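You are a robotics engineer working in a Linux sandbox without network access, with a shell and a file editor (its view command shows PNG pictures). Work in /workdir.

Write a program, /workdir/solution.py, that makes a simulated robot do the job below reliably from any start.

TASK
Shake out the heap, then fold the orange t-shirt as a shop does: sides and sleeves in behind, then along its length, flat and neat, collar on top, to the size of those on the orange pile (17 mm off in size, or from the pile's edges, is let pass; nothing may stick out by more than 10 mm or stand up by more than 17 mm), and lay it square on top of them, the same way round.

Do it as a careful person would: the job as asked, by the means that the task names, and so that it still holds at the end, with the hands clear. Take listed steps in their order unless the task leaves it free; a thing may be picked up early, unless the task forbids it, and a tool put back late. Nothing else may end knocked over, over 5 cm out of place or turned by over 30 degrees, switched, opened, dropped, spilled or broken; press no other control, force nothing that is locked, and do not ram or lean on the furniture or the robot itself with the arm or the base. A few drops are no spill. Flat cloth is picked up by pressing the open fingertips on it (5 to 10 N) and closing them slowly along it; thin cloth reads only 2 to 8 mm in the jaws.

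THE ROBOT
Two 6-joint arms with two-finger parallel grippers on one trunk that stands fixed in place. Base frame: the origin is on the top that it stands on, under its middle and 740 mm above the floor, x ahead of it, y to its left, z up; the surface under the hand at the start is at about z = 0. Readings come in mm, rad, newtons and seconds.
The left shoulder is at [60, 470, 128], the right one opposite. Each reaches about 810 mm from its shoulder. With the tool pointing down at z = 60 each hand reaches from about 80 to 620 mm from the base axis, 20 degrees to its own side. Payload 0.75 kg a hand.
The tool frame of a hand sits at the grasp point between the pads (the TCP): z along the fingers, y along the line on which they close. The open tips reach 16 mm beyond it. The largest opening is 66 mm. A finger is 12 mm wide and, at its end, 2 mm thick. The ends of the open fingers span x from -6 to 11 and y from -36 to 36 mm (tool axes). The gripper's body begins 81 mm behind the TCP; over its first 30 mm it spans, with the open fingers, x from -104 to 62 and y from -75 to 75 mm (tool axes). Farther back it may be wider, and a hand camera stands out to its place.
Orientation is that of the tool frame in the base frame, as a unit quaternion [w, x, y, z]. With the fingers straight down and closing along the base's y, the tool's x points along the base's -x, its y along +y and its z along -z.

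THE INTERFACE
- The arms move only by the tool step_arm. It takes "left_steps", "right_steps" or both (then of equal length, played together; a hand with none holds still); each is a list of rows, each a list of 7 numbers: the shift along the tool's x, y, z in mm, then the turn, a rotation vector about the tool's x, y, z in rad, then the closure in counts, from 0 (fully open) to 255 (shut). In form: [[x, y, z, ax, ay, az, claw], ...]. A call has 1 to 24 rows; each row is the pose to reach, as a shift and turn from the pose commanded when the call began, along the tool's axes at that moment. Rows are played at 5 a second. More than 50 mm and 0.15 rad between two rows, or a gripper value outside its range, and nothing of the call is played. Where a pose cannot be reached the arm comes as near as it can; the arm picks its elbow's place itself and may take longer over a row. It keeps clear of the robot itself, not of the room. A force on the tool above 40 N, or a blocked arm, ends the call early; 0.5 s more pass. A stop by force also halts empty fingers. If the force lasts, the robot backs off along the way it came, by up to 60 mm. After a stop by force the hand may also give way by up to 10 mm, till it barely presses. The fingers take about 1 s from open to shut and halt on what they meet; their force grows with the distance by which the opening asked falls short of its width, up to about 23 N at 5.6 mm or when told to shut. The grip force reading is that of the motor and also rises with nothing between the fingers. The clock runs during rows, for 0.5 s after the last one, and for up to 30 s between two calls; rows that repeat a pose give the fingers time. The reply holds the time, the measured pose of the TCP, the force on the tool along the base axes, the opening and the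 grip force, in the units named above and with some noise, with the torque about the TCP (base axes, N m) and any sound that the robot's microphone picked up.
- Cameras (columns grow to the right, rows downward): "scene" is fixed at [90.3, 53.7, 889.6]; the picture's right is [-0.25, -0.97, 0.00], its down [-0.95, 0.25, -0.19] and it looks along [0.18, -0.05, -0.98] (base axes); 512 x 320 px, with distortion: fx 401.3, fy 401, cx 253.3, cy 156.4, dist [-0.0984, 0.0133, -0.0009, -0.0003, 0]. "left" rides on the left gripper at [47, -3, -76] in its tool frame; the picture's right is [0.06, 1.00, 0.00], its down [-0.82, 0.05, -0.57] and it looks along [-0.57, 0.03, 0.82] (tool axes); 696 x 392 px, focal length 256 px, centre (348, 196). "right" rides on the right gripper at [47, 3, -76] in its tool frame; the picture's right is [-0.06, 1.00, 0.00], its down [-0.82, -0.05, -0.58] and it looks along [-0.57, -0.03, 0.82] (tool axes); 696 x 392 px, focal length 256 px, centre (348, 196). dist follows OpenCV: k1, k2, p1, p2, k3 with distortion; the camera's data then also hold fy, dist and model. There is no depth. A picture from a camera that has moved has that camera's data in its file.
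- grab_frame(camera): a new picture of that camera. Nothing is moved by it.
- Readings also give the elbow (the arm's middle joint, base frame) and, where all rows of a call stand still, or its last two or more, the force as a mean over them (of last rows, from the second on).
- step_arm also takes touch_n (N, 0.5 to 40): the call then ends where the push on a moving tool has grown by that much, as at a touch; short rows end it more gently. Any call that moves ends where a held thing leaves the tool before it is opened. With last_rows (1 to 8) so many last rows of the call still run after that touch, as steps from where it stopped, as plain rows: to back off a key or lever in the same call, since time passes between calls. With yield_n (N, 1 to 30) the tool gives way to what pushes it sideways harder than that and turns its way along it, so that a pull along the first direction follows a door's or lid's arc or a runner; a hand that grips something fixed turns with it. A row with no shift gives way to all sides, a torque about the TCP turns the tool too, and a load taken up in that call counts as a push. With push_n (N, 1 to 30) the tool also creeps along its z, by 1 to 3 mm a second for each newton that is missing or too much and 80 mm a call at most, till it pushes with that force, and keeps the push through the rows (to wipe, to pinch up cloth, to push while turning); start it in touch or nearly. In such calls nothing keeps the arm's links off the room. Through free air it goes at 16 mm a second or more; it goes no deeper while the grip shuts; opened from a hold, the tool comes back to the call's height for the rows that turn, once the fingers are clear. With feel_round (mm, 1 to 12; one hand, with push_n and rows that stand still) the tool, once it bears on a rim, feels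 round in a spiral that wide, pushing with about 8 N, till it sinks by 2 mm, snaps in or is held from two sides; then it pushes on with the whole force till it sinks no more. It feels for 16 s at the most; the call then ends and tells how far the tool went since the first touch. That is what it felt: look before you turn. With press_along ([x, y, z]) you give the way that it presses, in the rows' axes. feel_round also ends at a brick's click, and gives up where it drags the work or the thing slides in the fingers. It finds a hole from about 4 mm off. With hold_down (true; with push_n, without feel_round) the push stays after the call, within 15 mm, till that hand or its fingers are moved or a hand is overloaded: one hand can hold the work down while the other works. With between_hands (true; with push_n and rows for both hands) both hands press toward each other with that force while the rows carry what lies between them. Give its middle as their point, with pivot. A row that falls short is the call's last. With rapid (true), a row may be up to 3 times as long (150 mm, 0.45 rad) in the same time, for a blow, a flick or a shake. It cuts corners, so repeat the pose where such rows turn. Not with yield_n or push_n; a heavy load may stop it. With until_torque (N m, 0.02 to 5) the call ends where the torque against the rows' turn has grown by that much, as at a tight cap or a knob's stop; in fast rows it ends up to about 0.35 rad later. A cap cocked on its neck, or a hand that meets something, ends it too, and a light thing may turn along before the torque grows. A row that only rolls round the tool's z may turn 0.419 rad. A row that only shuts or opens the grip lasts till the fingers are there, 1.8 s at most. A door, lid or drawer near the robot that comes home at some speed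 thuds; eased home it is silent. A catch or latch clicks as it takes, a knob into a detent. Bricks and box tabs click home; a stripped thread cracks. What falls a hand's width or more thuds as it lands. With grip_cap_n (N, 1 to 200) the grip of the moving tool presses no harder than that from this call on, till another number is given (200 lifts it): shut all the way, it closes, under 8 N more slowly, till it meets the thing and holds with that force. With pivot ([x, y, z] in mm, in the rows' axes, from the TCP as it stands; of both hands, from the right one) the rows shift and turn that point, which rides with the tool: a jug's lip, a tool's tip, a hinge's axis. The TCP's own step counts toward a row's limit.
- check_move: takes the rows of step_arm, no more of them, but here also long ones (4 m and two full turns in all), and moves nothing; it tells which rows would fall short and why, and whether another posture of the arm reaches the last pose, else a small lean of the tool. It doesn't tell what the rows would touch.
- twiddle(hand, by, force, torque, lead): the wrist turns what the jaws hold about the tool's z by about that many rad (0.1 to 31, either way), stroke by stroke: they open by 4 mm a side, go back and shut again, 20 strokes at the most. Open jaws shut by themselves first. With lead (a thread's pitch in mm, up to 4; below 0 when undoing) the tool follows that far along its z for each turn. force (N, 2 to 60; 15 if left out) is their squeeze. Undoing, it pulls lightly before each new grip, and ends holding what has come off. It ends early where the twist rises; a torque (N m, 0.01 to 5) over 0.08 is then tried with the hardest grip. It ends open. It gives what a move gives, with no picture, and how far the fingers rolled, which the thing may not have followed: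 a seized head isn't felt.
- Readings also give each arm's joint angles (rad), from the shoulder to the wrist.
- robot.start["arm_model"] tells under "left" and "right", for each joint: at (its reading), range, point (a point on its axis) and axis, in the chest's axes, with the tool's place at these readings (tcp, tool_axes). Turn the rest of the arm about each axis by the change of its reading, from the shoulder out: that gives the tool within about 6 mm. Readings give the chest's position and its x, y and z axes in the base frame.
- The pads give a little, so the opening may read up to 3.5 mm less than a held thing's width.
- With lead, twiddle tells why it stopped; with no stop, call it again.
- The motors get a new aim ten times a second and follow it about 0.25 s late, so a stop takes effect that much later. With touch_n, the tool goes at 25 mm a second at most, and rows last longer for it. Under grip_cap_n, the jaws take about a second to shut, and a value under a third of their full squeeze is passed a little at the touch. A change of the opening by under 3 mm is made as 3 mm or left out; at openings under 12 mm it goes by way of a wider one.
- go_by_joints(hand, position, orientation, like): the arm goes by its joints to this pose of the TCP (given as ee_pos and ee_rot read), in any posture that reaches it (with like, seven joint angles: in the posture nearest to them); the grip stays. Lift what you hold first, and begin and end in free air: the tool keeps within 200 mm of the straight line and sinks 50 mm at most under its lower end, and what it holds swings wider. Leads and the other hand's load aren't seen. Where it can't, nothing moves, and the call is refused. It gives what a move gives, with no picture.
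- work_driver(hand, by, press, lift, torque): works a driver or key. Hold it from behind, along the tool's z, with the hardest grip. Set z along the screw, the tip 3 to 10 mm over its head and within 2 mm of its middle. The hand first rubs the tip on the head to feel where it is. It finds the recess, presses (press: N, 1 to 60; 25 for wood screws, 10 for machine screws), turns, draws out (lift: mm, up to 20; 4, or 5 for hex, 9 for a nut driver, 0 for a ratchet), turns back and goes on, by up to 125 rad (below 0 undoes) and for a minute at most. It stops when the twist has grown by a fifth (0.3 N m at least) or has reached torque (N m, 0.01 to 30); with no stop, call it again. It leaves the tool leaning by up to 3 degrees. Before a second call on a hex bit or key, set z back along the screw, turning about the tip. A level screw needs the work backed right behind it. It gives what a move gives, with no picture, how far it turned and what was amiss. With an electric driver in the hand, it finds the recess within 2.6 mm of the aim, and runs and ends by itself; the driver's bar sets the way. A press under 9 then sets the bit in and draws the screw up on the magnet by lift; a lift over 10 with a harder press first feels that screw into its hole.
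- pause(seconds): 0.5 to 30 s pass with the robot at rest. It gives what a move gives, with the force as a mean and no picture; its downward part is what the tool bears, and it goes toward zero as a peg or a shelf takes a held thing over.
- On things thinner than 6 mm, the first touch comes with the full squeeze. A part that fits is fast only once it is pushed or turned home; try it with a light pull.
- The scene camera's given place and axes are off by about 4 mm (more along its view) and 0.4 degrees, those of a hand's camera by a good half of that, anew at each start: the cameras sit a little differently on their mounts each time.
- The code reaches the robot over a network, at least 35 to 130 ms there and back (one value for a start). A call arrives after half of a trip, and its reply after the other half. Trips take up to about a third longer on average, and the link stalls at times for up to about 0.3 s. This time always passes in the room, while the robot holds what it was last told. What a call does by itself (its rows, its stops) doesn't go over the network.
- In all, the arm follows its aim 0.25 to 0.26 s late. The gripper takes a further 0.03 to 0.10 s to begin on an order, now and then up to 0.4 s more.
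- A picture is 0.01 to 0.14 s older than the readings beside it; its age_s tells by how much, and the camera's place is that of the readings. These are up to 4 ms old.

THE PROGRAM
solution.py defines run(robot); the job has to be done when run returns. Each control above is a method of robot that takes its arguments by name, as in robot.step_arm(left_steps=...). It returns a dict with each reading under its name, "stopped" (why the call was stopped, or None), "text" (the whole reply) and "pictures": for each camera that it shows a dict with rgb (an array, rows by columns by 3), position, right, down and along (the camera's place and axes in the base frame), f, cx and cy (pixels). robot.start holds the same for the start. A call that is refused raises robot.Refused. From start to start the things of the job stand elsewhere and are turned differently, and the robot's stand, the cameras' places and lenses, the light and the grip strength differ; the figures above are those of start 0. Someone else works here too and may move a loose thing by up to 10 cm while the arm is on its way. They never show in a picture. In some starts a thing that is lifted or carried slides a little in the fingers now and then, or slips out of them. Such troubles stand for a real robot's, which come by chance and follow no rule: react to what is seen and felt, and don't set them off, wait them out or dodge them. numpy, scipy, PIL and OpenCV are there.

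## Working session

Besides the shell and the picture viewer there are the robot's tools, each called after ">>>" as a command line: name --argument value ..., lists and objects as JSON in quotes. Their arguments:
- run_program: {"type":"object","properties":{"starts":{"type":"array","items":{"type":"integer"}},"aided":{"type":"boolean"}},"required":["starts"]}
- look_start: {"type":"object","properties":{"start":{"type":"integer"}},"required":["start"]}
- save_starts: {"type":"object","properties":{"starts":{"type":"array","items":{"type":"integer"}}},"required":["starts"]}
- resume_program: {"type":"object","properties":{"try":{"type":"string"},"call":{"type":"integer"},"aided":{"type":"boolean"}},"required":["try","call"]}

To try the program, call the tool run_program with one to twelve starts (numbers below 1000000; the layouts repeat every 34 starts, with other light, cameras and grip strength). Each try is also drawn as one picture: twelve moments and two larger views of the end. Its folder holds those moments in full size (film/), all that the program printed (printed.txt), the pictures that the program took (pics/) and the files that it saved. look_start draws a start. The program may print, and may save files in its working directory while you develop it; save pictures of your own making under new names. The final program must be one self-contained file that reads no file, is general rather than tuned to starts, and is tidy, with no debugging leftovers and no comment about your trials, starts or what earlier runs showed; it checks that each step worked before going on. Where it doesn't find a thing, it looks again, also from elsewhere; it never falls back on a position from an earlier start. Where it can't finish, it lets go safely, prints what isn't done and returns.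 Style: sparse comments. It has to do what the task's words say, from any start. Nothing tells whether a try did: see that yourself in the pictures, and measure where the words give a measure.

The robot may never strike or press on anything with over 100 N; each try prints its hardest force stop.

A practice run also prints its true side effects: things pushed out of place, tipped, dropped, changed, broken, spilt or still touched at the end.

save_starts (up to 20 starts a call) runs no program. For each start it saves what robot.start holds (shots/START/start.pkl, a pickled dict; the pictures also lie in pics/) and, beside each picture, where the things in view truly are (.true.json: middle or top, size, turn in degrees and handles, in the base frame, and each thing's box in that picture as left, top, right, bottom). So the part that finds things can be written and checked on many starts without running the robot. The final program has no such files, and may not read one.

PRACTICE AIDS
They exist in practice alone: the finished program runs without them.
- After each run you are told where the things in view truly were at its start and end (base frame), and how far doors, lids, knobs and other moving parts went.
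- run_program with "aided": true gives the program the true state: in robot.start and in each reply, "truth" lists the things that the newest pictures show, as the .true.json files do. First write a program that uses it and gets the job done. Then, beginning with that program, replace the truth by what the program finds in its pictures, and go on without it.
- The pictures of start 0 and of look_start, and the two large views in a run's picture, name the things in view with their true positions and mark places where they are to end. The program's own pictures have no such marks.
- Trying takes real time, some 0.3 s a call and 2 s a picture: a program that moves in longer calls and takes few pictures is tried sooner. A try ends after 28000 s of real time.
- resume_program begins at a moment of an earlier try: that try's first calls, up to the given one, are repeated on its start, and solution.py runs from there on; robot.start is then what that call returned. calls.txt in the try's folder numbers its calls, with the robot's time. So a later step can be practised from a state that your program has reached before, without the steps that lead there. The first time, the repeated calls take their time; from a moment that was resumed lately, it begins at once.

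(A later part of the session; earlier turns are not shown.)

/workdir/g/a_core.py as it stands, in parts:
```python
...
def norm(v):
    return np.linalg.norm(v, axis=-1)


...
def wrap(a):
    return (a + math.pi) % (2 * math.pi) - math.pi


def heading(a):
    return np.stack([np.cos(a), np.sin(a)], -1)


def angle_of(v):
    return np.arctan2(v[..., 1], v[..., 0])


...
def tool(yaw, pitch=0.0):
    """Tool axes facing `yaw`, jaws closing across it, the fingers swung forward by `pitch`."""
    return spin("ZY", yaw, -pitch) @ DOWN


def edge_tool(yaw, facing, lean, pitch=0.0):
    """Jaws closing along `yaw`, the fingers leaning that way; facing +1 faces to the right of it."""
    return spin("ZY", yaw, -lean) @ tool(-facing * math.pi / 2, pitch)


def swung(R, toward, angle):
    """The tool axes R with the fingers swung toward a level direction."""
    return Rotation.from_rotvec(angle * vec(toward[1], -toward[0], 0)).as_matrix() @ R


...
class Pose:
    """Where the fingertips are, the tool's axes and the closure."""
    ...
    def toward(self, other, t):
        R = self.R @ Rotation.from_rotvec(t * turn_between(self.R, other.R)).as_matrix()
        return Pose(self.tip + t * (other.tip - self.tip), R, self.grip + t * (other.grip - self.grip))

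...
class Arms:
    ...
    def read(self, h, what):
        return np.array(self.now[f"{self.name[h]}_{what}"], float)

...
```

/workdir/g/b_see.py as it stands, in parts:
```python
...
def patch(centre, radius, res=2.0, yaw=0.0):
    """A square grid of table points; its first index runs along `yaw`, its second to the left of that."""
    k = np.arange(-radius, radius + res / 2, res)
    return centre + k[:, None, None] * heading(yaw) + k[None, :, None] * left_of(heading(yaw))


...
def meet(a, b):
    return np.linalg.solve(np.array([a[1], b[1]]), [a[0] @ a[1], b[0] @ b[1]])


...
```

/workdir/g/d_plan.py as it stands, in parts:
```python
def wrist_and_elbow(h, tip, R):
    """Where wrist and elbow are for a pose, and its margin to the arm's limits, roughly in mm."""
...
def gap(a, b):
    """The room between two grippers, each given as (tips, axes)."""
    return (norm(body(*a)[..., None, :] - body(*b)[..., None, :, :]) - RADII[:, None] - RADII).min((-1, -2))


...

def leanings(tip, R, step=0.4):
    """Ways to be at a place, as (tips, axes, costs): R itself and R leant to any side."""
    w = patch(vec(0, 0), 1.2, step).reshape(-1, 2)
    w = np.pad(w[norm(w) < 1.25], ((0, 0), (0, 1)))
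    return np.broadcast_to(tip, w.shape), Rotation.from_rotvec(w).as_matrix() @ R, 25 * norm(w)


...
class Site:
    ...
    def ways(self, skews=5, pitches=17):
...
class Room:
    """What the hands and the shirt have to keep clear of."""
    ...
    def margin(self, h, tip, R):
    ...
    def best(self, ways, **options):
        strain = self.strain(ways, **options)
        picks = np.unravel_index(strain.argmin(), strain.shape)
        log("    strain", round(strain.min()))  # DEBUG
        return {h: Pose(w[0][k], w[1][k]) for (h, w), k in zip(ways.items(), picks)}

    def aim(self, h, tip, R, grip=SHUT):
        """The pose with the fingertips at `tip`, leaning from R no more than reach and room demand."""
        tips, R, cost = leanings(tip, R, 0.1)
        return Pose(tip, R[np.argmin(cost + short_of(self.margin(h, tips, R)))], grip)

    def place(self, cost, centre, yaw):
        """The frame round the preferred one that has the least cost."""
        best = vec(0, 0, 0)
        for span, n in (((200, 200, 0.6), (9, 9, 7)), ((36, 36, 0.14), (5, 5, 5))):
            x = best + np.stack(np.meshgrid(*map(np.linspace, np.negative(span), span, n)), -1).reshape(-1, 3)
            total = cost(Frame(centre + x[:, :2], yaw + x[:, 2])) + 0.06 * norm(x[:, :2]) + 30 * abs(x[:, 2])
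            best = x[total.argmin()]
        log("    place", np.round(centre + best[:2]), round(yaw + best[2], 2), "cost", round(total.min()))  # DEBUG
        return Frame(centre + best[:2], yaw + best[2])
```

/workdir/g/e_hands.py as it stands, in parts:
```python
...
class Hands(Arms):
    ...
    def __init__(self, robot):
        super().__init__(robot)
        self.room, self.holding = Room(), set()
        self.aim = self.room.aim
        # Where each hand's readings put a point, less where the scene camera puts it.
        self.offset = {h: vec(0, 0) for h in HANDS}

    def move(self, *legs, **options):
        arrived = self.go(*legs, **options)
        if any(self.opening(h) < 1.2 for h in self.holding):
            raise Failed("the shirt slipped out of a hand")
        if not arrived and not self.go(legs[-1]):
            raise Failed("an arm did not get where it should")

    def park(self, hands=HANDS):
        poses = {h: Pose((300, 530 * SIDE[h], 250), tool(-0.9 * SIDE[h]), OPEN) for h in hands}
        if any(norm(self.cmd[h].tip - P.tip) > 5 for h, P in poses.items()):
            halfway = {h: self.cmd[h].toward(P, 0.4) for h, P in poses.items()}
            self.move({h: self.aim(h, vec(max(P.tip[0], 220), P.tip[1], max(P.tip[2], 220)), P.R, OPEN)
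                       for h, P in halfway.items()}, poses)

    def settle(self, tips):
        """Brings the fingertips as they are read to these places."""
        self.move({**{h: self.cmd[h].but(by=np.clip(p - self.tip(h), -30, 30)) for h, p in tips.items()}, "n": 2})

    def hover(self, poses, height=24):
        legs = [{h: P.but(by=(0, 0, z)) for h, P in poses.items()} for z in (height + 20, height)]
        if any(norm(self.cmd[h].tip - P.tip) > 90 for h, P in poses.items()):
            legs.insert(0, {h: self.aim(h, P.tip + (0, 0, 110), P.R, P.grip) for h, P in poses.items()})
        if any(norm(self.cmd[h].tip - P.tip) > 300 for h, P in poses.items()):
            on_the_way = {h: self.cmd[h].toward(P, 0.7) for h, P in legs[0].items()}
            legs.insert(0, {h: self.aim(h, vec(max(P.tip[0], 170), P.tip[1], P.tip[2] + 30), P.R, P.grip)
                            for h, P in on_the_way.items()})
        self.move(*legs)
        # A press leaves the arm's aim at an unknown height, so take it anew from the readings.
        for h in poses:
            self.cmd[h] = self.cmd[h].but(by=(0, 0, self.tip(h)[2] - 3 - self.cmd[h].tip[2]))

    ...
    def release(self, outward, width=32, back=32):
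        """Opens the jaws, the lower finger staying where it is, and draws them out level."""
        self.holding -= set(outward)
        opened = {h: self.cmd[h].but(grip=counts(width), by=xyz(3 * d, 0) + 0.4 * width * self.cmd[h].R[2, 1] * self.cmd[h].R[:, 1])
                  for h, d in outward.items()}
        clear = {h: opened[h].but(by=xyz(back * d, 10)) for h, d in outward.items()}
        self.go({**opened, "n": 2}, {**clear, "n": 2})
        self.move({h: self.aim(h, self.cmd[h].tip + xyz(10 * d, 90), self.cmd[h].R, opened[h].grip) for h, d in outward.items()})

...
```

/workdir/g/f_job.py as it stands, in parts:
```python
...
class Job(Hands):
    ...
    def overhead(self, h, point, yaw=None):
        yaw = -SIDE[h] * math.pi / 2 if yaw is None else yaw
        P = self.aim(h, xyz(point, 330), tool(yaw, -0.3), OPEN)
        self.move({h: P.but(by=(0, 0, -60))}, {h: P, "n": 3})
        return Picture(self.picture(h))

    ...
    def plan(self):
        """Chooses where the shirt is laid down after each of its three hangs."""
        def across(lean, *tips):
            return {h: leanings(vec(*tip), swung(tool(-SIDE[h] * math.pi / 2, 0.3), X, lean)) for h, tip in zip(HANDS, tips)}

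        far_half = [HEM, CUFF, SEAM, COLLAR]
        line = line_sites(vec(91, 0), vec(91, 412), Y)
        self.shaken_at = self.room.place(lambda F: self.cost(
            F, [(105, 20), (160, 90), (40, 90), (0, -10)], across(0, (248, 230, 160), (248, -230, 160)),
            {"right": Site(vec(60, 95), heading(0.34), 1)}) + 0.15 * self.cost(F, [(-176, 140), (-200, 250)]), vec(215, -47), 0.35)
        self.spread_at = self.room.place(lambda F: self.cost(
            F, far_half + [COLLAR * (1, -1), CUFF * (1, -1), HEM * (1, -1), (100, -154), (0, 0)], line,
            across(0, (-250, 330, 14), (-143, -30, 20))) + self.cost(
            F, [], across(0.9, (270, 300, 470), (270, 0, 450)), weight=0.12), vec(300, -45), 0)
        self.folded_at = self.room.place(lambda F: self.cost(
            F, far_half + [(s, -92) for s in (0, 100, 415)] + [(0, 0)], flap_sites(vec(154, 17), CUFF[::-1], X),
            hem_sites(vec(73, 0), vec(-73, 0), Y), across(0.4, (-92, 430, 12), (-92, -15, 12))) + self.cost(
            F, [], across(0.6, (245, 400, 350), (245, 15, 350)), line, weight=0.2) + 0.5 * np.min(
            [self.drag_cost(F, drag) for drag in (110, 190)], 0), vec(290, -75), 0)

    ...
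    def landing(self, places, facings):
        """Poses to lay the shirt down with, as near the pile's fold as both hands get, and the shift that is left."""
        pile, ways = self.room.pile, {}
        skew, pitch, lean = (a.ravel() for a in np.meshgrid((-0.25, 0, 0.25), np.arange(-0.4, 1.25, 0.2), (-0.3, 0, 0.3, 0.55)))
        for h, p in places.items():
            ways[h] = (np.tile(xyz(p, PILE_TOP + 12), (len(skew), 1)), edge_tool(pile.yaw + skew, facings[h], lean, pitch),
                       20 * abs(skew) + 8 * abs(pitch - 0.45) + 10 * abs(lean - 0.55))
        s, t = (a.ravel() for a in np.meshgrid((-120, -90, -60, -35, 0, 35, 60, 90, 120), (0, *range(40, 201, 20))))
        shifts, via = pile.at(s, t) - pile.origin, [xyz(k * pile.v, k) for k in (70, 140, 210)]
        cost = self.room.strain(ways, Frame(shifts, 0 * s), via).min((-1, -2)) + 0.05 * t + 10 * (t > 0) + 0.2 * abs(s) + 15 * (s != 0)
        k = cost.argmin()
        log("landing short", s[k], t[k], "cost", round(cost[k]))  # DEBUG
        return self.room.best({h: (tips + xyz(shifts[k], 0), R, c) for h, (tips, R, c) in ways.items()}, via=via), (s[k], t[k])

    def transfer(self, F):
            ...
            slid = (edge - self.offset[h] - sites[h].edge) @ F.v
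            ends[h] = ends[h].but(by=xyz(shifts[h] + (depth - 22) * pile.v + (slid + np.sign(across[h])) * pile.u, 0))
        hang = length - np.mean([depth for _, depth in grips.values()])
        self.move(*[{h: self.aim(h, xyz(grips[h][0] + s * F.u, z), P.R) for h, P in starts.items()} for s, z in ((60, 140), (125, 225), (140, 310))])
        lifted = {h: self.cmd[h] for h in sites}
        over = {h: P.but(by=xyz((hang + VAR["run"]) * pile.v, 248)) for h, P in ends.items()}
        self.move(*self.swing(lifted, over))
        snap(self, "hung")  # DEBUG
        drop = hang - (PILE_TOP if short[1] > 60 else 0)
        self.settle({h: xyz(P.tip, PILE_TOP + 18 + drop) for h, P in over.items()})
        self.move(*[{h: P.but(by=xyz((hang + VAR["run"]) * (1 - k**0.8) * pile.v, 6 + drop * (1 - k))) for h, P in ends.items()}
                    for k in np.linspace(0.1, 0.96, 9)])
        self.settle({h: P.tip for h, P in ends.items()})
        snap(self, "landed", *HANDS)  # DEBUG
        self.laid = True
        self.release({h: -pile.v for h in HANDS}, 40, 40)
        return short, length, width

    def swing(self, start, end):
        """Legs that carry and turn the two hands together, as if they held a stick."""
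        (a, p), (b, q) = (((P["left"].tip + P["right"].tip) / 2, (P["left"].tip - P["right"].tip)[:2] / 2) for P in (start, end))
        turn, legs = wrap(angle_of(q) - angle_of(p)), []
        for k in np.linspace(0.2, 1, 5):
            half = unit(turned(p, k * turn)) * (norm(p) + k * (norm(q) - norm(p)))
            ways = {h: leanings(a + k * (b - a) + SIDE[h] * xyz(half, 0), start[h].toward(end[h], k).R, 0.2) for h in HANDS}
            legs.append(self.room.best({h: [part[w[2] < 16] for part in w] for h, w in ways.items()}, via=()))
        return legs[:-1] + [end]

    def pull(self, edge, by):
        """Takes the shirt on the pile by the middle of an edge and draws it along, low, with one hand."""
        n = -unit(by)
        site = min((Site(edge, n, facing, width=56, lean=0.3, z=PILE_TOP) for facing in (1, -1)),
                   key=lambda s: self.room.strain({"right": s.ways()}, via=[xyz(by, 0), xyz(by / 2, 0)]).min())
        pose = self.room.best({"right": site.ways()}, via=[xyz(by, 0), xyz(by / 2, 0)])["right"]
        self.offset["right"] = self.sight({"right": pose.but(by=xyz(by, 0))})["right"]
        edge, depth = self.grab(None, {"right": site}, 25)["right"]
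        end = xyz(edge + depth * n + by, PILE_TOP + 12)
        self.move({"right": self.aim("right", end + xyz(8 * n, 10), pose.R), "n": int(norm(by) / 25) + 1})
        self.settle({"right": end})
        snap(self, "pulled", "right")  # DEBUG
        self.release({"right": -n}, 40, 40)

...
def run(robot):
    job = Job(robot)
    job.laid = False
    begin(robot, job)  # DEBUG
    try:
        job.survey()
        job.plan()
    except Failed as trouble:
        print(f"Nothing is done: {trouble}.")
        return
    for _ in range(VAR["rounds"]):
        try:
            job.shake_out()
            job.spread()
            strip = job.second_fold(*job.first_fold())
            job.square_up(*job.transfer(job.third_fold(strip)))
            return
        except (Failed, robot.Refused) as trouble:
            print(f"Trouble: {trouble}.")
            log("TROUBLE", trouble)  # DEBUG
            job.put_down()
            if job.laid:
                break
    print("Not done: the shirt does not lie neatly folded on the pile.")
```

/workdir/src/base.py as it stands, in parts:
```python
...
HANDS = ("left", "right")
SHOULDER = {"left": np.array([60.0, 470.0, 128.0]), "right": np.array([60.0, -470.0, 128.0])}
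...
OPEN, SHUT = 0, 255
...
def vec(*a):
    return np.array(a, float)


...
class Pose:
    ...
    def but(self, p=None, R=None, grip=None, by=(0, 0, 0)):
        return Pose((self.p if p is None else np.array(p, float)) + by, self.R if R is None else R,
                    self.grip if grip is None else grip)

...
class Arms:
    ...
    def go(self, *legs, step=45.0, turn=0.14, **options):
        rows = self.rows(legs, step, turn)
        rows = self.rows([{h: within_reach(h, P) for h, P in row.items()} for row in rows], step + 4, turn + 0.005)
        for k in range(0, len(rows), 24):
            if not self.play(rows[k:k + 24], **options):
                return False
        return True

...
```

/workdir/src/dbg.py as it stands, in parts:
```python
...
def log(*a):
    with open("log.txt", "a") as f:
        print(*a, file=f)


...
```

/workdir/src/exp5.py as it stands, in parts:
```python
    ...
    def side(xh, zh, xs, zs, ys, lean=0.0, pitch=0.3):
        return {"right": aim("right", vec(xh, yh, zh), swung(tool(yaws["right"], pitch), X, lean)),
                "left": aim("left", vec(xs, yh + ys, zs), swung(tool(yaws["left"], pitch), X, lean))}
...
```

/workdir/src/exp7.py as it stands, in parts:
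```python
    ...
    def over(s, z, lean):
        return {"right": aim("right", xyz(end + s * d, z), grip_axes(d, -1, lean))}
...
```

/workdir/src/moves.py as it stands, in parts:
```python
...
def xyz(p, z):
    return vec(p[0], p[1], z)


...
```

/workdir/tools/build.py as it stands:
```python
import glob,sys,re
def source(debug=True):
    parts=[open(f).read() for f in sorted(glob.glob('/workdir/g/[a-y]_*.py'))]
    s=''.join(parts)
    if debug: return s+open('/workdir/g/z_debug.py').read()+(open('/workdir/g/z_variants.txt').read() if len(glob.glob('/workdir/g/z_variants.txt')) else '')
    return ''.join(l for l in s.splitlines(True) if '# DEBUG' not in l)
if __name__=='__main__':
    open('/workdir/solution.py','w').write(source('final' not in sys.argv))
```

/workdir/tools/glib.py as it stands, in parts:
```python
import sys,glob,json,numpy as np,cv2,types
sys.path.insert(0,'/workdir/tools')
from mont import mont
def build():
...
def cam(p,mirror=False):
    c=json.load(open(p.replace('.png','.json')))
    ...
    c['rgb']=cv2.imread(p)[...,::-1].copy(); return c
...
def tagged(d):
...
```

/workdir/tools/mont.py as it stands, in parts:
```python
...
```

```bash
cd /workdir; python3 - <<'E'
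s=open('g/d_plan.py').read()
s=s.replace('''def leanings(tip, R, step=0.4):
    """Ways to be at a place, as (tips, axes, costs): R itself and R leant to any side."""
    w = patch(vec(0, 0), 1.2, step).reshape(-1, 2)
    w = np.pad(w[norm(w) < 1.25], ((0, 0), (0, 1)))''','''def leanings(tip, R, step=0.4, most=1.2):
    """Ways to be at a place, as (tips, axes, costs): R itself and R leant to any side."""
    w = patch(vec(0, 0), most, step).reshape(-1, 2)
    w = np.pad(w[norm(w) < most + 0.05], ((0, 0), (0, 1)))''')
s=s.replace('''    def place(self''','''    def apart(self, leg):
        """The leg, with the two grippers leant away from each other if they would meet."""
        if not all(h in leg for h in HANDS) or gap(*((leg[h].tip, leg[h].R) for h in HANDS)) > 5:
            return leg
        poses = self.best({h: leanings(leg[h].tip, leg[h].R, 0.15, 0.6) for h in HANDS}, via=())
        return {**leg, **{h: P.but(grip=leg[h].grip) for h, P in poses.items()}}

    def place(self''')
open('g/d_plan.py','w').write(s)

s=open('g/e_hands.py').read()
s=s.replace('''        arrived = self.go(*legs, **options)
''','''        legs = [self.room.apart(leg) for leg in legs]
        arrived = self.go(*legs, **options)
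''')
a=s.index('    def park(');b=s.index('    def settle(')
s=s[:a]+'''    def travel(self, poses, *then):
        """Goes through free air, round the front of the mast and the way that the wrists can roll."""
        halfway = {}
        for h, P in poses.items():
            start, M = self.cmd[h], self.cmd[h].toward(P, 0.5)
            tip = np.maximum(M.tip, (170, -999, 190)) if norm(P.tip - start.tip) > 250 else M.tip
            rolls = [wrap(angle_of(Q.R[:, 1]) - math.pi / 2 - angle_of(Q.tip - SHOULDER[h])) for Q in (start, P)]
            R = M.R if abs(rolls[0] - rolls[1]) < 2.6 else tool(angle_of(tip - SHOULDER[h]) + np.mean(rolls))
            halfway[h] = self.aim(h, tip, R, P.grip)
        self.move(halfway, poses, *then)

    def park(self, hands=HANDS):
        poses = {h: Pose((300, 530 * SIDE[h], 250), tool(-0.9 * SIDE[h]), OPEN) for h in hands}
        poses = {h: P for h, P in poses.items() if norm(self.cmd[h].tip - P.tip) > 5}
        if poses:
            self.travel(poses)

'''+s[b:]
a=s.index('        if any(norm(self.cmd[h].tip - P.tip) > 90');b=s.index('        # A press leaves')
s=s[:a]+'''        if any(norm(self.cmd[h].tip - P.tip) > 90 for h, P in poses.items()):
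            self.travel({h: self.aim(h, P.tip + (0, 0, 110), P.R, P.grip) for h, P in poses.items()}, *legs)
        else:
            self.move(*legs)
'''+s[b:]
s=s.replace('''        clear = {h: opened[h].but(by=xyz(back * d, 10)) for h, d in outward.items()}
        self.go({**opened, "n": 2}, {**clear, "n": 2})''','''        clear = {h: self.aim(h, P.tip + xyz(back * outward[h], 10), P.R, P.grip) for h, P in opened.items()}
        self.go({**opened, "n": 2}, self.room.apart({**clear, "n": 2}))''')
s=s.replace("self.cmd[h].tip + xyz(10 * d, 90), self.cmd[h].R, opened[h].grip) for h, d in outward.items()})","self.cmd[h].tip + (0, 0, 90), self.cmd[h].R, P.grip) for h, P in opened.items()})")
s=s.replace("self.room, self.holding = Room(), set()","self.room, self.holding, self.laid = Room(), set(), False")
open('g/e_hands.py','w').write(s)

s=open('g/f_job.py').read()
s=s.replace("    job.laid = False\n","")
s=s.replace('''        self.move({h: P.but(by=(0, 0, -60))}, {h: P, "n": 3})''','''        self.travel({h: P}, {h: P, "n": 2})''')
s=s.replace("HEM * (1, -1), (100, -154), (0, 0)]","HEM * (1, -1), (100, -154), (0, 0), (345, -255)]")
s=s.replace("[(s, -92) for s in (0, 100, 415)]","[(s, -92) for s in (0, 100, 415, 450)]")
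s=s.replace("(0, *range(40, 201, 20))","(0, *range(40, 181, 20))")
s=s.replace("[xyz(k * pile.v, k) for k in (70, 140, 210)]","[xyz(t * pile.v, z) for t, z in ((-20, 15), (70, 90), (140, 160), (220, 230))]")
s=s.replace("+ 0.05 * t + 10 * (t > 0) + 0.2 * abs(s) + 15 * (s != 0)","+ 0.12 * t + 18 * (t > 0) + 0.2 * abs(s) + 28 * (s != 0)")
a=s.index("        drop = hang - (PILE");b=s.index('        self.settle({h: P.tip for h, P in ends')
s=s[:a]+'''        drop = hang - 12 - (PILE_TOP if short[1] > 60 else 0)
        self.settle({h: P.tip + (0, 0, drop + 8 - 248) for h, P in over.items()})
        self.move(*[{h: P.but(by=xyz((hang + VAR["run"]) * (1 - k**0.8) * pile.v, drop * (1 - k) + 6 * k)) for h, P in ends.items()}
                    for k in np.linspace(0.06, 0.96, 10)])
'''+s[b:]
s=s.replace("self.release({h: -pile.v for h in HANDS}, 40, 40)","self.release({h: -pile.v for h in HANDS}, 40, 24)").replace('self.release({"right": -n}, 40, 40)','self.release({"right": -n}, 40, 24)')
s=s.replace('''            ways = {h: leanings(a + k * (b - a) + SIDE[h] * xyz(half, 0), start[h].toward(end[h], k).R, 0.2) for h in HANDS}
            legs.append(self.room.best({h: [part[w[2] < 16] for part in w] for h, w in ways.items()}, via=()))
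''','''            legs.append({h: self.aim(h, a + k * (b - a) + SIDE[h] * xyz(half, 0), start[h].toward(end[h], k).R) for h in HANDS})
''')
s=s.replace('''        for k in np.linspace(0.2, 1, 5):''','''        for k in (0.2, 0.4, 0.6, 0.8):''').replace("return legs[:-1] + [end]","return legs + [end]")
open('g/f_job.py','w').write(s)
E
export OMP_NUM_THREADS=1 OPENBLAS_NUM_THREADS=1; time python3 tools/fake3.py > /tmp/dry.txt; sed 's/\.0\b//g' /tmp/dry.txt | grep -v "^      : " | cut -c1-220
```

```text
0 t=176 cpu=5.3 lim 646 pile [  99. -257.] [197. -61.] 0.35 c1 [282. -63.] 0.13 c10 [290. -93.] 0 c36 ['drag 130 moved 131 29', 'landing short 0 0 cost 25'] strains [0, 0, 0, 0, 2, 25, 13, 5]
1 t=172 cpu=5.2 lim 562 pile [345. 298.] [201. -47.] 0.35 c2 [ 264. -109.] 0 c9 [272. -75.] -0.14 c26 ['drag 210 moved 210 29', 'landing short 0 0 cost 26'] strains [0, 0, 0, 1, 0, 26, 1]
2 t=202 cpu=5.6 lim 598 pile [  20. -252.] [165. -47.] 0.35 c3 [282. -63.] 0.13 c10 [204. -75.] 0.27 c39 ['drag 150 moved 152 29', 'landing short 0 80 cost 50'] strains [0, 0, 0, 0, 7, 23, 1, 0, 0]
      flat: left 0 row 14 [[95, 348, 122]]
      flat: left -2 row 1 [[53, 386, 136]]
3 t=177 cpu=5.4 lim 742 pile [ 150. -202.] [201. -47.] 0.35 c1 [314. -45.] -0.07 c18 [272. -57.] -0.14 c36 ['drag 110 moved 110 29', 'landing short 0 0 cost 24'] strains [4, 0, 0, 0, 0, 24, 7]
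4 t=195 cpu=5.4 lim 550 pile [  -7. -217.] [115. -47.] 0.35 c6 [ 300. -127.] 0 c10 [222. -75.] 0.34 c40 ['drag 110 moved 111 29', 'landing short 0 180 cost 53'] strains [0, 0, 0, 0, 11, 13, 2, 0, 0]
5 t=195 cpu=5.5 lim 552 pile [341. 236.] [201. -47.] 0.35 c4 [282. -63.] 0.13 c10 [276. -57.] -0.07 c32 ['drag 170 moved 170 29', 'landing short 0 140 cost 45'] strains [0, 0, 0, 1, 0, 11, 1, 0, 0]
6 t=195 cpu=5.6 lim 542 pile [314. 333.] [201. -47.] 0.35 c1 [282. -63.] 0.13 c10 [290. -75.] 0 c27 ['drag 190 moved 189 29', 'landing short -60 0 cost 51'] strains [0, 0, 0, 1, 0, 11, 1, 0, 0]
7 t=179 cpu=5.4 lim 504 pile [315. 154.] [165. -97.] 0.35 c10 [282. -27.] 0.2 c18 [190. -61.] 0.27 c49 ['drag 150 moved 151 29', 'landing short 0 0 cost 3'] strains [11, 0, 0, 0, 2, 3, 2]
      flat: left -7 row 17 [[73, 358, 112]]
      flat: left 2 row 1 [[44, 396, 136]]
8 t=204 cpu=5.6 lim 548 pile [ -40. -235.] [115. -47.] 0.35 c6 [282. -63.] 0.13 c10 [204. -75.] 0.27 c39 ['drag 150 moved 150 29', 'landing short 0 120 cost 59'] strains [0, 0, 0, 0, 8, 26, 1, 0, 0]
      flat: left -1 row 14 [[94, 350, 122]]
      flat: left -2 row 1 [[53, 387, 136]]
9 t=179 cpu=5.5 lim 690 pile [  78. -217.] [201. -47.] 0.35 c1 [264. -81.] 0.06 c11 [272. -75.] -0.14 c36 ['drag 90 moved 90 29', 'landing short 0 0 cost 46'] strains [4, 0, 0, 1, 0, 46, 7]
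      hung: left 0 row 1 [[-6, -142, 59]]
      landed: left -3 row 1 [[-14, -141, 61]]
10 t=176 cpu=5.4 lim 742 pile [ 120. -252.] [197. -61.] 0.35 c1 [300. -63.] 0.14 c12 [290. -93.] 0 c36 ['drag 130 moved 130 29', 'landing short 0 0 cost 24'] strains [6, 0, 0, 0, 2, 24, 13, 5]
11 t=177 cpu=5.3 lim 752 pile [ 181. -209.] [201. -47.] 0.35 c1 [318. -45.] 0 c17 [272. -75.] -0.14 c36 ['drag 90 moved 90 29', 'landing short 0 0 cost 16'] strains [0, 0, 0, 1, 0, 16, 7]
12 t=176 cpu=5.2 lim 556 pile [321. 254.] [183. -11.] 0.35 c3 [282. -63.] 0.13 c10 [290. -75.] 0 c27 ['drag 190 moved 189 29', 'landing short 0 0 cost 16'] strains [0, 1, 0, 1, 0, 16, 1]
13 t=177 cpu=5.4 lim 560 pile [324. 267.] [201. -47.] 0.35 c2 [282. -63.] 0.13 c10 [272. -75.] -0.14 c27 ['drag 210 moved 211 29', 'landing short 0 0 cost 39'] strains [0, 0, 0, 1, 0, 39, 1]
      landed: left -10 row 4 [[415, -35, 183]]
14 t=174 cpu=5.5 lim 742 pile [ 190. -245.] [197. -61.] 0.35 c1 [232. -95.] 0 c9 [204. -75.] 0.27 c39 ['drag 150 moved 152 29', 'landing short 0 0 cost 25'] strains [11, 0, 0, 0, 8, 25, 1]
      flat: left 0 row 14 [[87, 343, 112]]
      flat: left -2 row 1 [[54, 383, 136]]
15 t=179 cpu=5.4 lim 514 pile [252. 191.] [151. -15.] 0.35 c8 [286. -63.] 0.14 c13 [222. -25.] -0.13 c43 ['drag 190 moved 190 29', 'landing short 0 0 cost 11'] strains [11, 0, 0, 0, 2, 11, 2]
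      flat: right 2 row 1 [[133, 2, 6]]
16 t=175 cpu=5.4 lim 698 pile [  89. -270.] [197. -61.] 0.35 c1 [ 332. -127.] 0 c10 [290. -93.] 0 c36 ['drag 130 moved 130 29', 'landing short 0 0 cost 37'] strains [0, 0, 0, 0, 2, 37, 13, 5]
17 t=194 cpu=5.5 lim 742 pile [ 164. -238.] [197. -61.] 0.35 c1 [282. -63.] 0.13 c11 [272. -75.] -0.14 c36 ['drag 90 moved 90 29', 'landing short 120 0 cost 69'] strains [4, 0, 0, 1, 0, 17, 9, 8, 0]
18 t=202 cpu=5.1 lim 534 pile [  -3. -210.] [101. -47.] 0.35 c7 [300. -81.] 0.13 c12 [222. -57.] 0.34 c41 ['drag 130 moved 131 29', 'landing short 0 120 cost 58'] strains [0, 0, 0, 2, 4, 26, 2, 0, 0]
      flat: left -1 row 14 [[75, 354, 112]]
19 t=216 cpu=5.1 lim 598 pile [   6. -219.] [165. -47.] 0.35 c3 [300. -81.] 0.13 c11 [240. -75.] 0.2 c41 ['drag 110 moved 110 29', 'landing short 0 120 cost 52'] strains [4, 0, 0, 0, 6, 20, 1, 0, 2]
      flat: left -3 row 0 [[82, 383, 125]]
      laid: right -28 row 23 [[29, -217, 169]]
      laid: right -33 row 0 [[30, -217, 169]]
20 t=193 cpu=5 lim 552 pile [351. 309.] [201. -47.] 0.35 c1 [ 264. -109.] 0 c9 [290. -75.] 0 c27 ['drag 190 moved 192 29', 'landing short 0 160 cost 48'] strains [0, 0, 0, 1, 0, 11, 1, 0, 0]
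21 t=196 cpu=5 lim 554 pile [309. 376.] [197. -61.] 0.35 c1 [ 264. -109.] 0 c9 [290. -75.] 0 c27 ['drag 190 moved 190 29', 'landing short 0 180 cost 72'] strains [0, 0, 0, 1, 0, 32, 1, 0, 0]
      hung: right -1 row 7 [[121, -382, 127]]
22 t=178 cpu=5.2 lim 554 pile [331. 136.] [165. -79.] 0.35 c10 [268.   5.] 0.07 c24 [190.  57.] -0.33 c53 ['drag 190 moved 190 29', 'landing short 0 0 cost 2'] strains [1, 0, 0, 1, 0, 2, 1]
23 t=208 cpu=5.9 lim 546 pile [ -40. -250.] [115. -47.] 0.35 c6 [ 282. -177.] 0 c13 [240. -75.] 0.13 c69 ['    hidden [186. 299.]', '    hidden [184. 298.]', 'drag 110 moved 107 29', 'landing short 0 160 cost 58'] strain
24 t=200 cpu=5 lim 496 pile [ -96. -222.] [ 65. -47.] 0.35 c9 [ 232. -109.] 0 c10 [190. -75.] 0.27 c36 ['drag 150 moved 151 29', 'landing short 120 0 cost 61'] strains [0, 0, 0, 0, 7, 9, 2, 0, 0]
      flat: left 0 row 14 [[73, 344, 112]]
      dragged: left 0 row 8 [[82, 17, 146]]
25 t=199 cpu=5.1 lim 532 pile [ -85. -200.] [101. -47.] 0.35 c7 [ 268. -109.] 0 c9 [204. -75.] 0.27 c39 ['drag 150 moved 151 29', 'landing short 120 0 cost 58'] strains [0, 0, 0, 0, 8, 6, 1, 0, 0]
      flat: left 0 row 14 [[95, 347, 122]]
      flat: left -2 row 1 [[53, 385, 136]]
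26 t=204 cpu=5.2 lim 650 pile [  33. -202.] [197. -61.] 0.35 c1 [282. -63.] 0.13 c10 [290. -93.] 0 c37 ['drag 130 moved 130 29', 'landing short 0 140 cost 51'] strains [0, 0, 0, 0, 3, 16, 12, 5, 0, 0]
27 t=204 cpu=5.5 lim 540 pile [ -70. -235.] [115. -47.] 0.35 c6 [ 268. -109.] 0 c9 [204. -75.] 0.27 c39 ['drag 150 moved 150 29', 'landing short 0 160 cost 68'] strains [0, 0, 0, 0, 8, 31, 1, 0, 0]
      flat: left 2 row 14 [[88, 341, 112]]
      flat: left 1 row 1 [[54, 382, 136]]
28 t=217 cpu=5.6 lim 548 pile [351. 392.] [197. -61.] 0.35 c1 [282. -63.] 0.13 c10 [290. -75.] 0 c27 ['drag 190 moved 190 29', 'landing short -90 180 cost 92'] strains [0, 0, 0, 1, 0, 6, 1, 0, 0, 0, 0]
29 t=195 cpu=5.4 lim 606 pile [  46. -238.] [183. -47.] 0.35 c3 [282. -63.] 0.13 c10 [204. -75.] 0.27 c39 ['drag 150 moved 151 29', 'landing short 0 180 cost 52'] strains [0, 0, 0, 0, 8, 13, 1, 0, 0]
      flat: left 0 row 14 [[95, 348, 122]]
      flat: left -2 row 1 [[53, 386, 136]]
30 t=196 cpu=5.9 lim 552 pile [327. 384.] [197. -61.] 0.35 c1 [ 264. -109.] 0 c9 [290. -75.] 0 c27 ['drag 190 moved 190 29', 'landing short -120 0 cost 69'] strains [0, 0, 0, 1, 0, 17, 1, 0, 0]
31 t=184 cpu=6.2 lim 760 pile [ 199. -219.] [201. -47.] 0.35 c1 [382. -95.] -0.2 c25 [276. -57.] -0.13 c56 ['    hidden [270. 324.]', '    hidden [270. 324.]', 'drag 110 moved 112 29', 'landing short 0 0 cost 21'] strain
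      dropped: left -29 row 11 [[696, 153, 489]]
32 t=175 cpu=6 lim 558 pile [351. 156.] [201. -61.] 0.35 c9 [300. -45.] 0.2 c14 [190. -61.] 0.27 c38 ['drag 150 moved 151 29', 'landing short 0 0 cost 6'] strains [7, 0, 0, 0, 2, 6, 2]
      flat: left -7 row 17 [[73, 357, 112]]
      flat: left 2 row 1 [[45, 395, 136]]
33 t=203 cpu=5.9 lim 594 pile [ -23. -249.] [165. -47.] 0.35 c3 [ 264. -109.] 0 c9 [204. -75.] 0.27 c39 ['drag 150 moved 150 29', 'landing short 0 120 cost 58'] strains [0, 0, 0, 0, 7, 26, 1, 0, 0]
      flat: left 1 row 1 [[54, 381, 136]]
real	2m55.862s
user	5m27.724s
sys	0m15.397s
```

```bash
cd /workdir; cat src/probe1.py; cat runs/014_start26/printed.txt | head -70 | cut -c1-250
```

```text
def ask(A, h, poses):
    c = A.cmd[h]
    rows = [[*map(float, c.R.T @ (P.p - c.p)), *map(float, turn_between(c.R, P.R)), int(P.grip)] for P in poses]
    try:
        return A.robot.check_move(**{h + "_steps": rows})["text"]
    except A.robot.Refused as e:
        return "REFUSED " + str(e)


def run(robot):
    A = Arms(robot)
    A.go({"left": Pose((300, 200, 250), tool(-0.5), SHUT), "right": Pose((330, -560, 260), tool(0.3), OPEN)})
    for z in (62, 200):
        for y in (-110, -160):
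            for facing in (1, -1):
                for lean, pitch, skew in ((0, 0.5, 0), (0.4, 0.5, 0), (-0.4, 0.5, 0), (-0.8, 0.5, 0), (0, 0.9, 0), (0, 0.9, -0.4), (-0.4, 0.9, -0.4)):
                    R = grip_axes(heading(skew), facing, lean, pitch * facing)
                    xs = np.arange(200, -40, -10)
                    poses = [Pose(vec(x, y, z) - TIP * R[:, 2], R, SHUT) for x in xs]
                    log("MAST", z, y, facing, lean, pitch, skew, "slack", round(slack("left", poses[0].p, R)), round(slack("left", poses[12].p, R)), "|", ask(A, "left", poses).replace("\n", " ")[:420])
    for z in (5, 60, 300):
        for az in (-1.2, -0.6, 0):
            for yaw in (0, -1.57):
                for lean in (0, -0.4, 0.4):
                    R = swung(tool(yaw), heading(az), lean)
                    rs = np.arange(330, 90, -10)
                    poses = [Pose(xyz(vec(60, 470) + r * heading(az), z) - TIP * R[:, 2], R, SHUT) for r in rs]
                    log("BASE", z, az, yaw, lean, "|", ask(A, "left", poses).replace("\n", " ")[:300])
```

```bash
cd /workdir; cat > /tmp/t8.py <<'E'
import sys,re; sys.path.insert(0,'/workdir/tools')
from glib import *
S=build(); room=S.Room(); room.wall=False
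L=open('/workdir/runs/014_start26/log.txt').read().split('\n')
print(L[2][:400])
for l in L:
    a=l.split()
    if not a or a[0] not in('MAST','BASE'): continue
    m=re.search(r'[Rr]ows? (\d+)',l.split('|',1)[1]); k=int(m.group(1)) if m else None
    if a[0]=='MAST':
        z,y,f,lean,pitch,skew=map(float,a[1:7])
        if f<0: continue
        R=S.edge_tool(skew,f,lean,pitch*f); P=[np.array([x,y,z]) for x in np.arange(200,-40,-10)]
    else:
        z,az,yaw,lean=map(float,a[1:5]); R=S.swung(S.tool(yaw),S.heading(az),lean); P=[S.xyz(S.vec(60,470)+r*S.heading(az),z) for r in np.arange(330,90,-10)]
    k=k or 25
    print(' '.join(a[:7 if a[0]=='MAST' else 5]),'row',k,'model',round(float(room.margin('left',P[min(k,24)-1],R))),'slack',round(float(S.wrist_and_elbow('left',P[min(k,24)-1],R)[2])))
E
python3 /tmp/t8.py | column -c 200
```

```text
bash: column: command not found
```

```bash
cd /workdir; python3 /tmp/t8.py | paste - - - | cut -c1-420
```

```text
MAST 62 -110 1 0.4 0.5 0 slack 79 102 | left hand would fall short: row 14, 15, 16, 17, 18, 19, 20, 21, 22, 23, 24 (row 14: the arm would meet the robot's body; short by 8.0 mm and 0.0 rad; no clear posture reaches the last pose from here; it does with the tool turned by [0.14, -0.157, 0.157] rad about the base axes)	MAST 62 -110 1 0 0.5 0 row 20 model -5 slack 91	MAST 62 -110 1 0.4 0.5 0 row 14 model -22 slack 105
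MAST 62 -110 1 -0.4 0.5 0 row 22 model 4 slack 91	MAST 62 -110 1 -0.8 0.5 0 row 23 model 11 slack 118	MAST 62 -110 1 0 0.9 0 row 14 model -45 slack -45
MAST 62 -110 1 0 0.9 -0.4 row 17 model 6 slack 31	MAST 62 -110 1 -0.4 0.9 -0.4 row 20 model 12 slack 87	MAST 62 -160 1 0 0.5 0 row 21 model 2 slack 58
MAST 62 -160 1 0.4 0.5 0 row 13 model 5 slack 62	MAST 62 -160 1 -0.4 0.5 0 row 25 model 34 slack 64	MAST 62 -160 1 -0.8 0.5 0 row 25 model 41 slack 69
MAST 62 -160 1 0 0.9 0 row 20 model -20 slack -20	MAST 62 -160 1 0 0.9 -0.4 row 25 model 5 slack 15	MAST 62 -160 1 -0.4 0.9 -0.4 row 25 model 25 slack 78
MAST 200 -110 1 0 0.5 0 row 24 model -16 slack 51	MAST 200 -110 1 0.4 0.5 0 row 19 model -42 slack 54	MAST 200 -110 1 -0.4 0.5 0 row 25 model 11 slack 65
MAST 200 -110 1 -0.8 0.5 0 row 25 model 28 slack 82	MAST 200 -110 1 0 0.9 0 row 18 model -7 slack 35	MAST 200 -110 1 0 0.9 -0.4 row 21 model -5 slack 64
MAST 200 -110 1 -0.4 0.9 -0.4 row 25 model 1 slack 105	MAST 200 -160 1 0 0.5 0 row 25 model -2 slack 7	MAST 200 -160 1 0.4 0.5 0 row 17 model -8 slack 13
MAST 200 -160 1 -0.4 0.5 0 row 1 model -17 slack -17	MAST 200 -160 1 -0.8 0.5 0 row 1 model -26 slack -26	MAST 200 -160 1 0 0.9 0 row 24 model -27 slack 59
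MAST 200 -160 1 0 0.9 -0.4 row 25 model 14 slack 73	MAST 200 -160 1 -0.4 0.9 -0.4 row 25 model 37 slack 70	BASE 5 -1.2 0 0 row 21 model -30 slack -30
BASE 5 -1.2 0 -0.4 row 24 model 8 slack 9	BASE 5 -1.2 0 0.4 row 13 model -43 slack -43	BASE 5 -1.2 -1.57 0 row 21 model -30 slack -30
BASE 5 -1.2 -1.57 -0.4 row 24 model 9 slack 9	BASE 5 -1.2 -1.57 0.4 row 15 model -60 slack -60	BASE 5 -0.6 0 0 row 20 model -22 slack -22
BASE 5 -0.6 0 -0.4 row 22 model 28 slack 28	BASE 5 -0.6 0 0.4 row 15 model -60 slack -60	BASE 5 -0.6 -1.57 0 row 20 model -22 slack -22
BASE 5 -0.6 -1.57 -0.4 row 22 model 28 slack 28	BASE 5 -0.6 -1.57 0.4 row 13 model -43 slack -43	BASE 5 0 0 0 row 21 model -30 slack -30
BASE 5 0 0 -0.4 row 24 model 9 slack 9	BASE 5 0 0 0.4 row 15 model -60 slack -60	BASE 5 0 -1.57 0 row 21 model -30 slack -30
BASE 5 0 -1.57 -0.4 row 24 model 3 slack 9	BASE 5 0 -1.57 0.4 row 13 model -43 slack -43	BASE 60 -1.2 0 0 row 23 model -22 slack -6
BASE 60 -1.2 0 -0.4 row 24 model 8 slack 36	BASE 60 -1.2 0 0.4 row 19 model -43 slack -43	BASE 60 -1.2 -1.57 0 row 23 model -18 slack -6
BASE 60 -1.2 -1.57 -0.4 row 23 model 24 slack 44	BASE 60 -1.2 -1.57 0.4 row 22 model -54 slack -54	BASE 60 -0.6 0 0 row 22 model -2 slack 1
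BASE 60 -0.6 0 -0.4 row 22 model 39 slack 53	BASE 60 -0.6 0 0.4 row 20 model -48 slack -48	BASE 60 -0.6 -1.57 0 row 22 model -9 slack 1
BASE 60 -0.6 -1.57 -0.4 row 23 model 26 slack 44	BASE 60 -0.6 -1.57 0.4 row 20 model -48 slack -48	BASE 60 0 0 0 row 23 model -22 slack -6
BASE 60 0 0 -0.4 row 23 model 20 slack 44	BASE 60 0 0 0.4 row 21 model -51 slack -51	BASE 60 0 -1.57 0 row 23 model -22 slack -6
BASE 60 0 -1.57 -0.4 row 24 model 3 slack 36	BASE 60 0 -1.57 0.4 row 19 model -43 slack -43	BASE 300 -1.2 0 0 row 25 model 26 slack 26
BASE 300 -1.2 0 -0.4 row 1 model -26 slack -26	BASE 300 -1.2 0 0.4 row 25 model 77 slack 77	BASE 300 -1.2 -1.57 0 row 25 model 26 slack 26
BASE 300 -1.2 -1.57 -0.4 row 1 model -26 slack -26	BASE 300 -1.2 -1.57 0.4 row 25 model 77 slack 77	BASE 300 -0.6 0 0 row 25 model 26 slack 26
BASE 300 -0.6 0 -0.4 row 1 model -26 slack -26	BASE 300 -0.6 0 0.4 row 25 model 77 slack 77	BASE 300 -0.6 -1.57 0 row 25 model 26 slack 26
BASE 300 -0.6 -1.57 -0.4 row 1 model -26 slack -26	BASE 300 -0.6 -1.57 0.4 row 25 model 77 slack 77	BASE 300 0 0 0 row 25 model 26 slack 26
BASE 300 0 0 -0.4 row 1 model -26 slack -26	BASE 300 0 0 0.4 row 25 model 77 slack 77	BASE 300 0 -1.57 0 row 25 model 26 slack 26
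BASE 300 0 -1.57 -0.4 row 1 model -26 slack -26	BASE 300 0 -1.57 0.4 row 25 model 77 slack 77	
```

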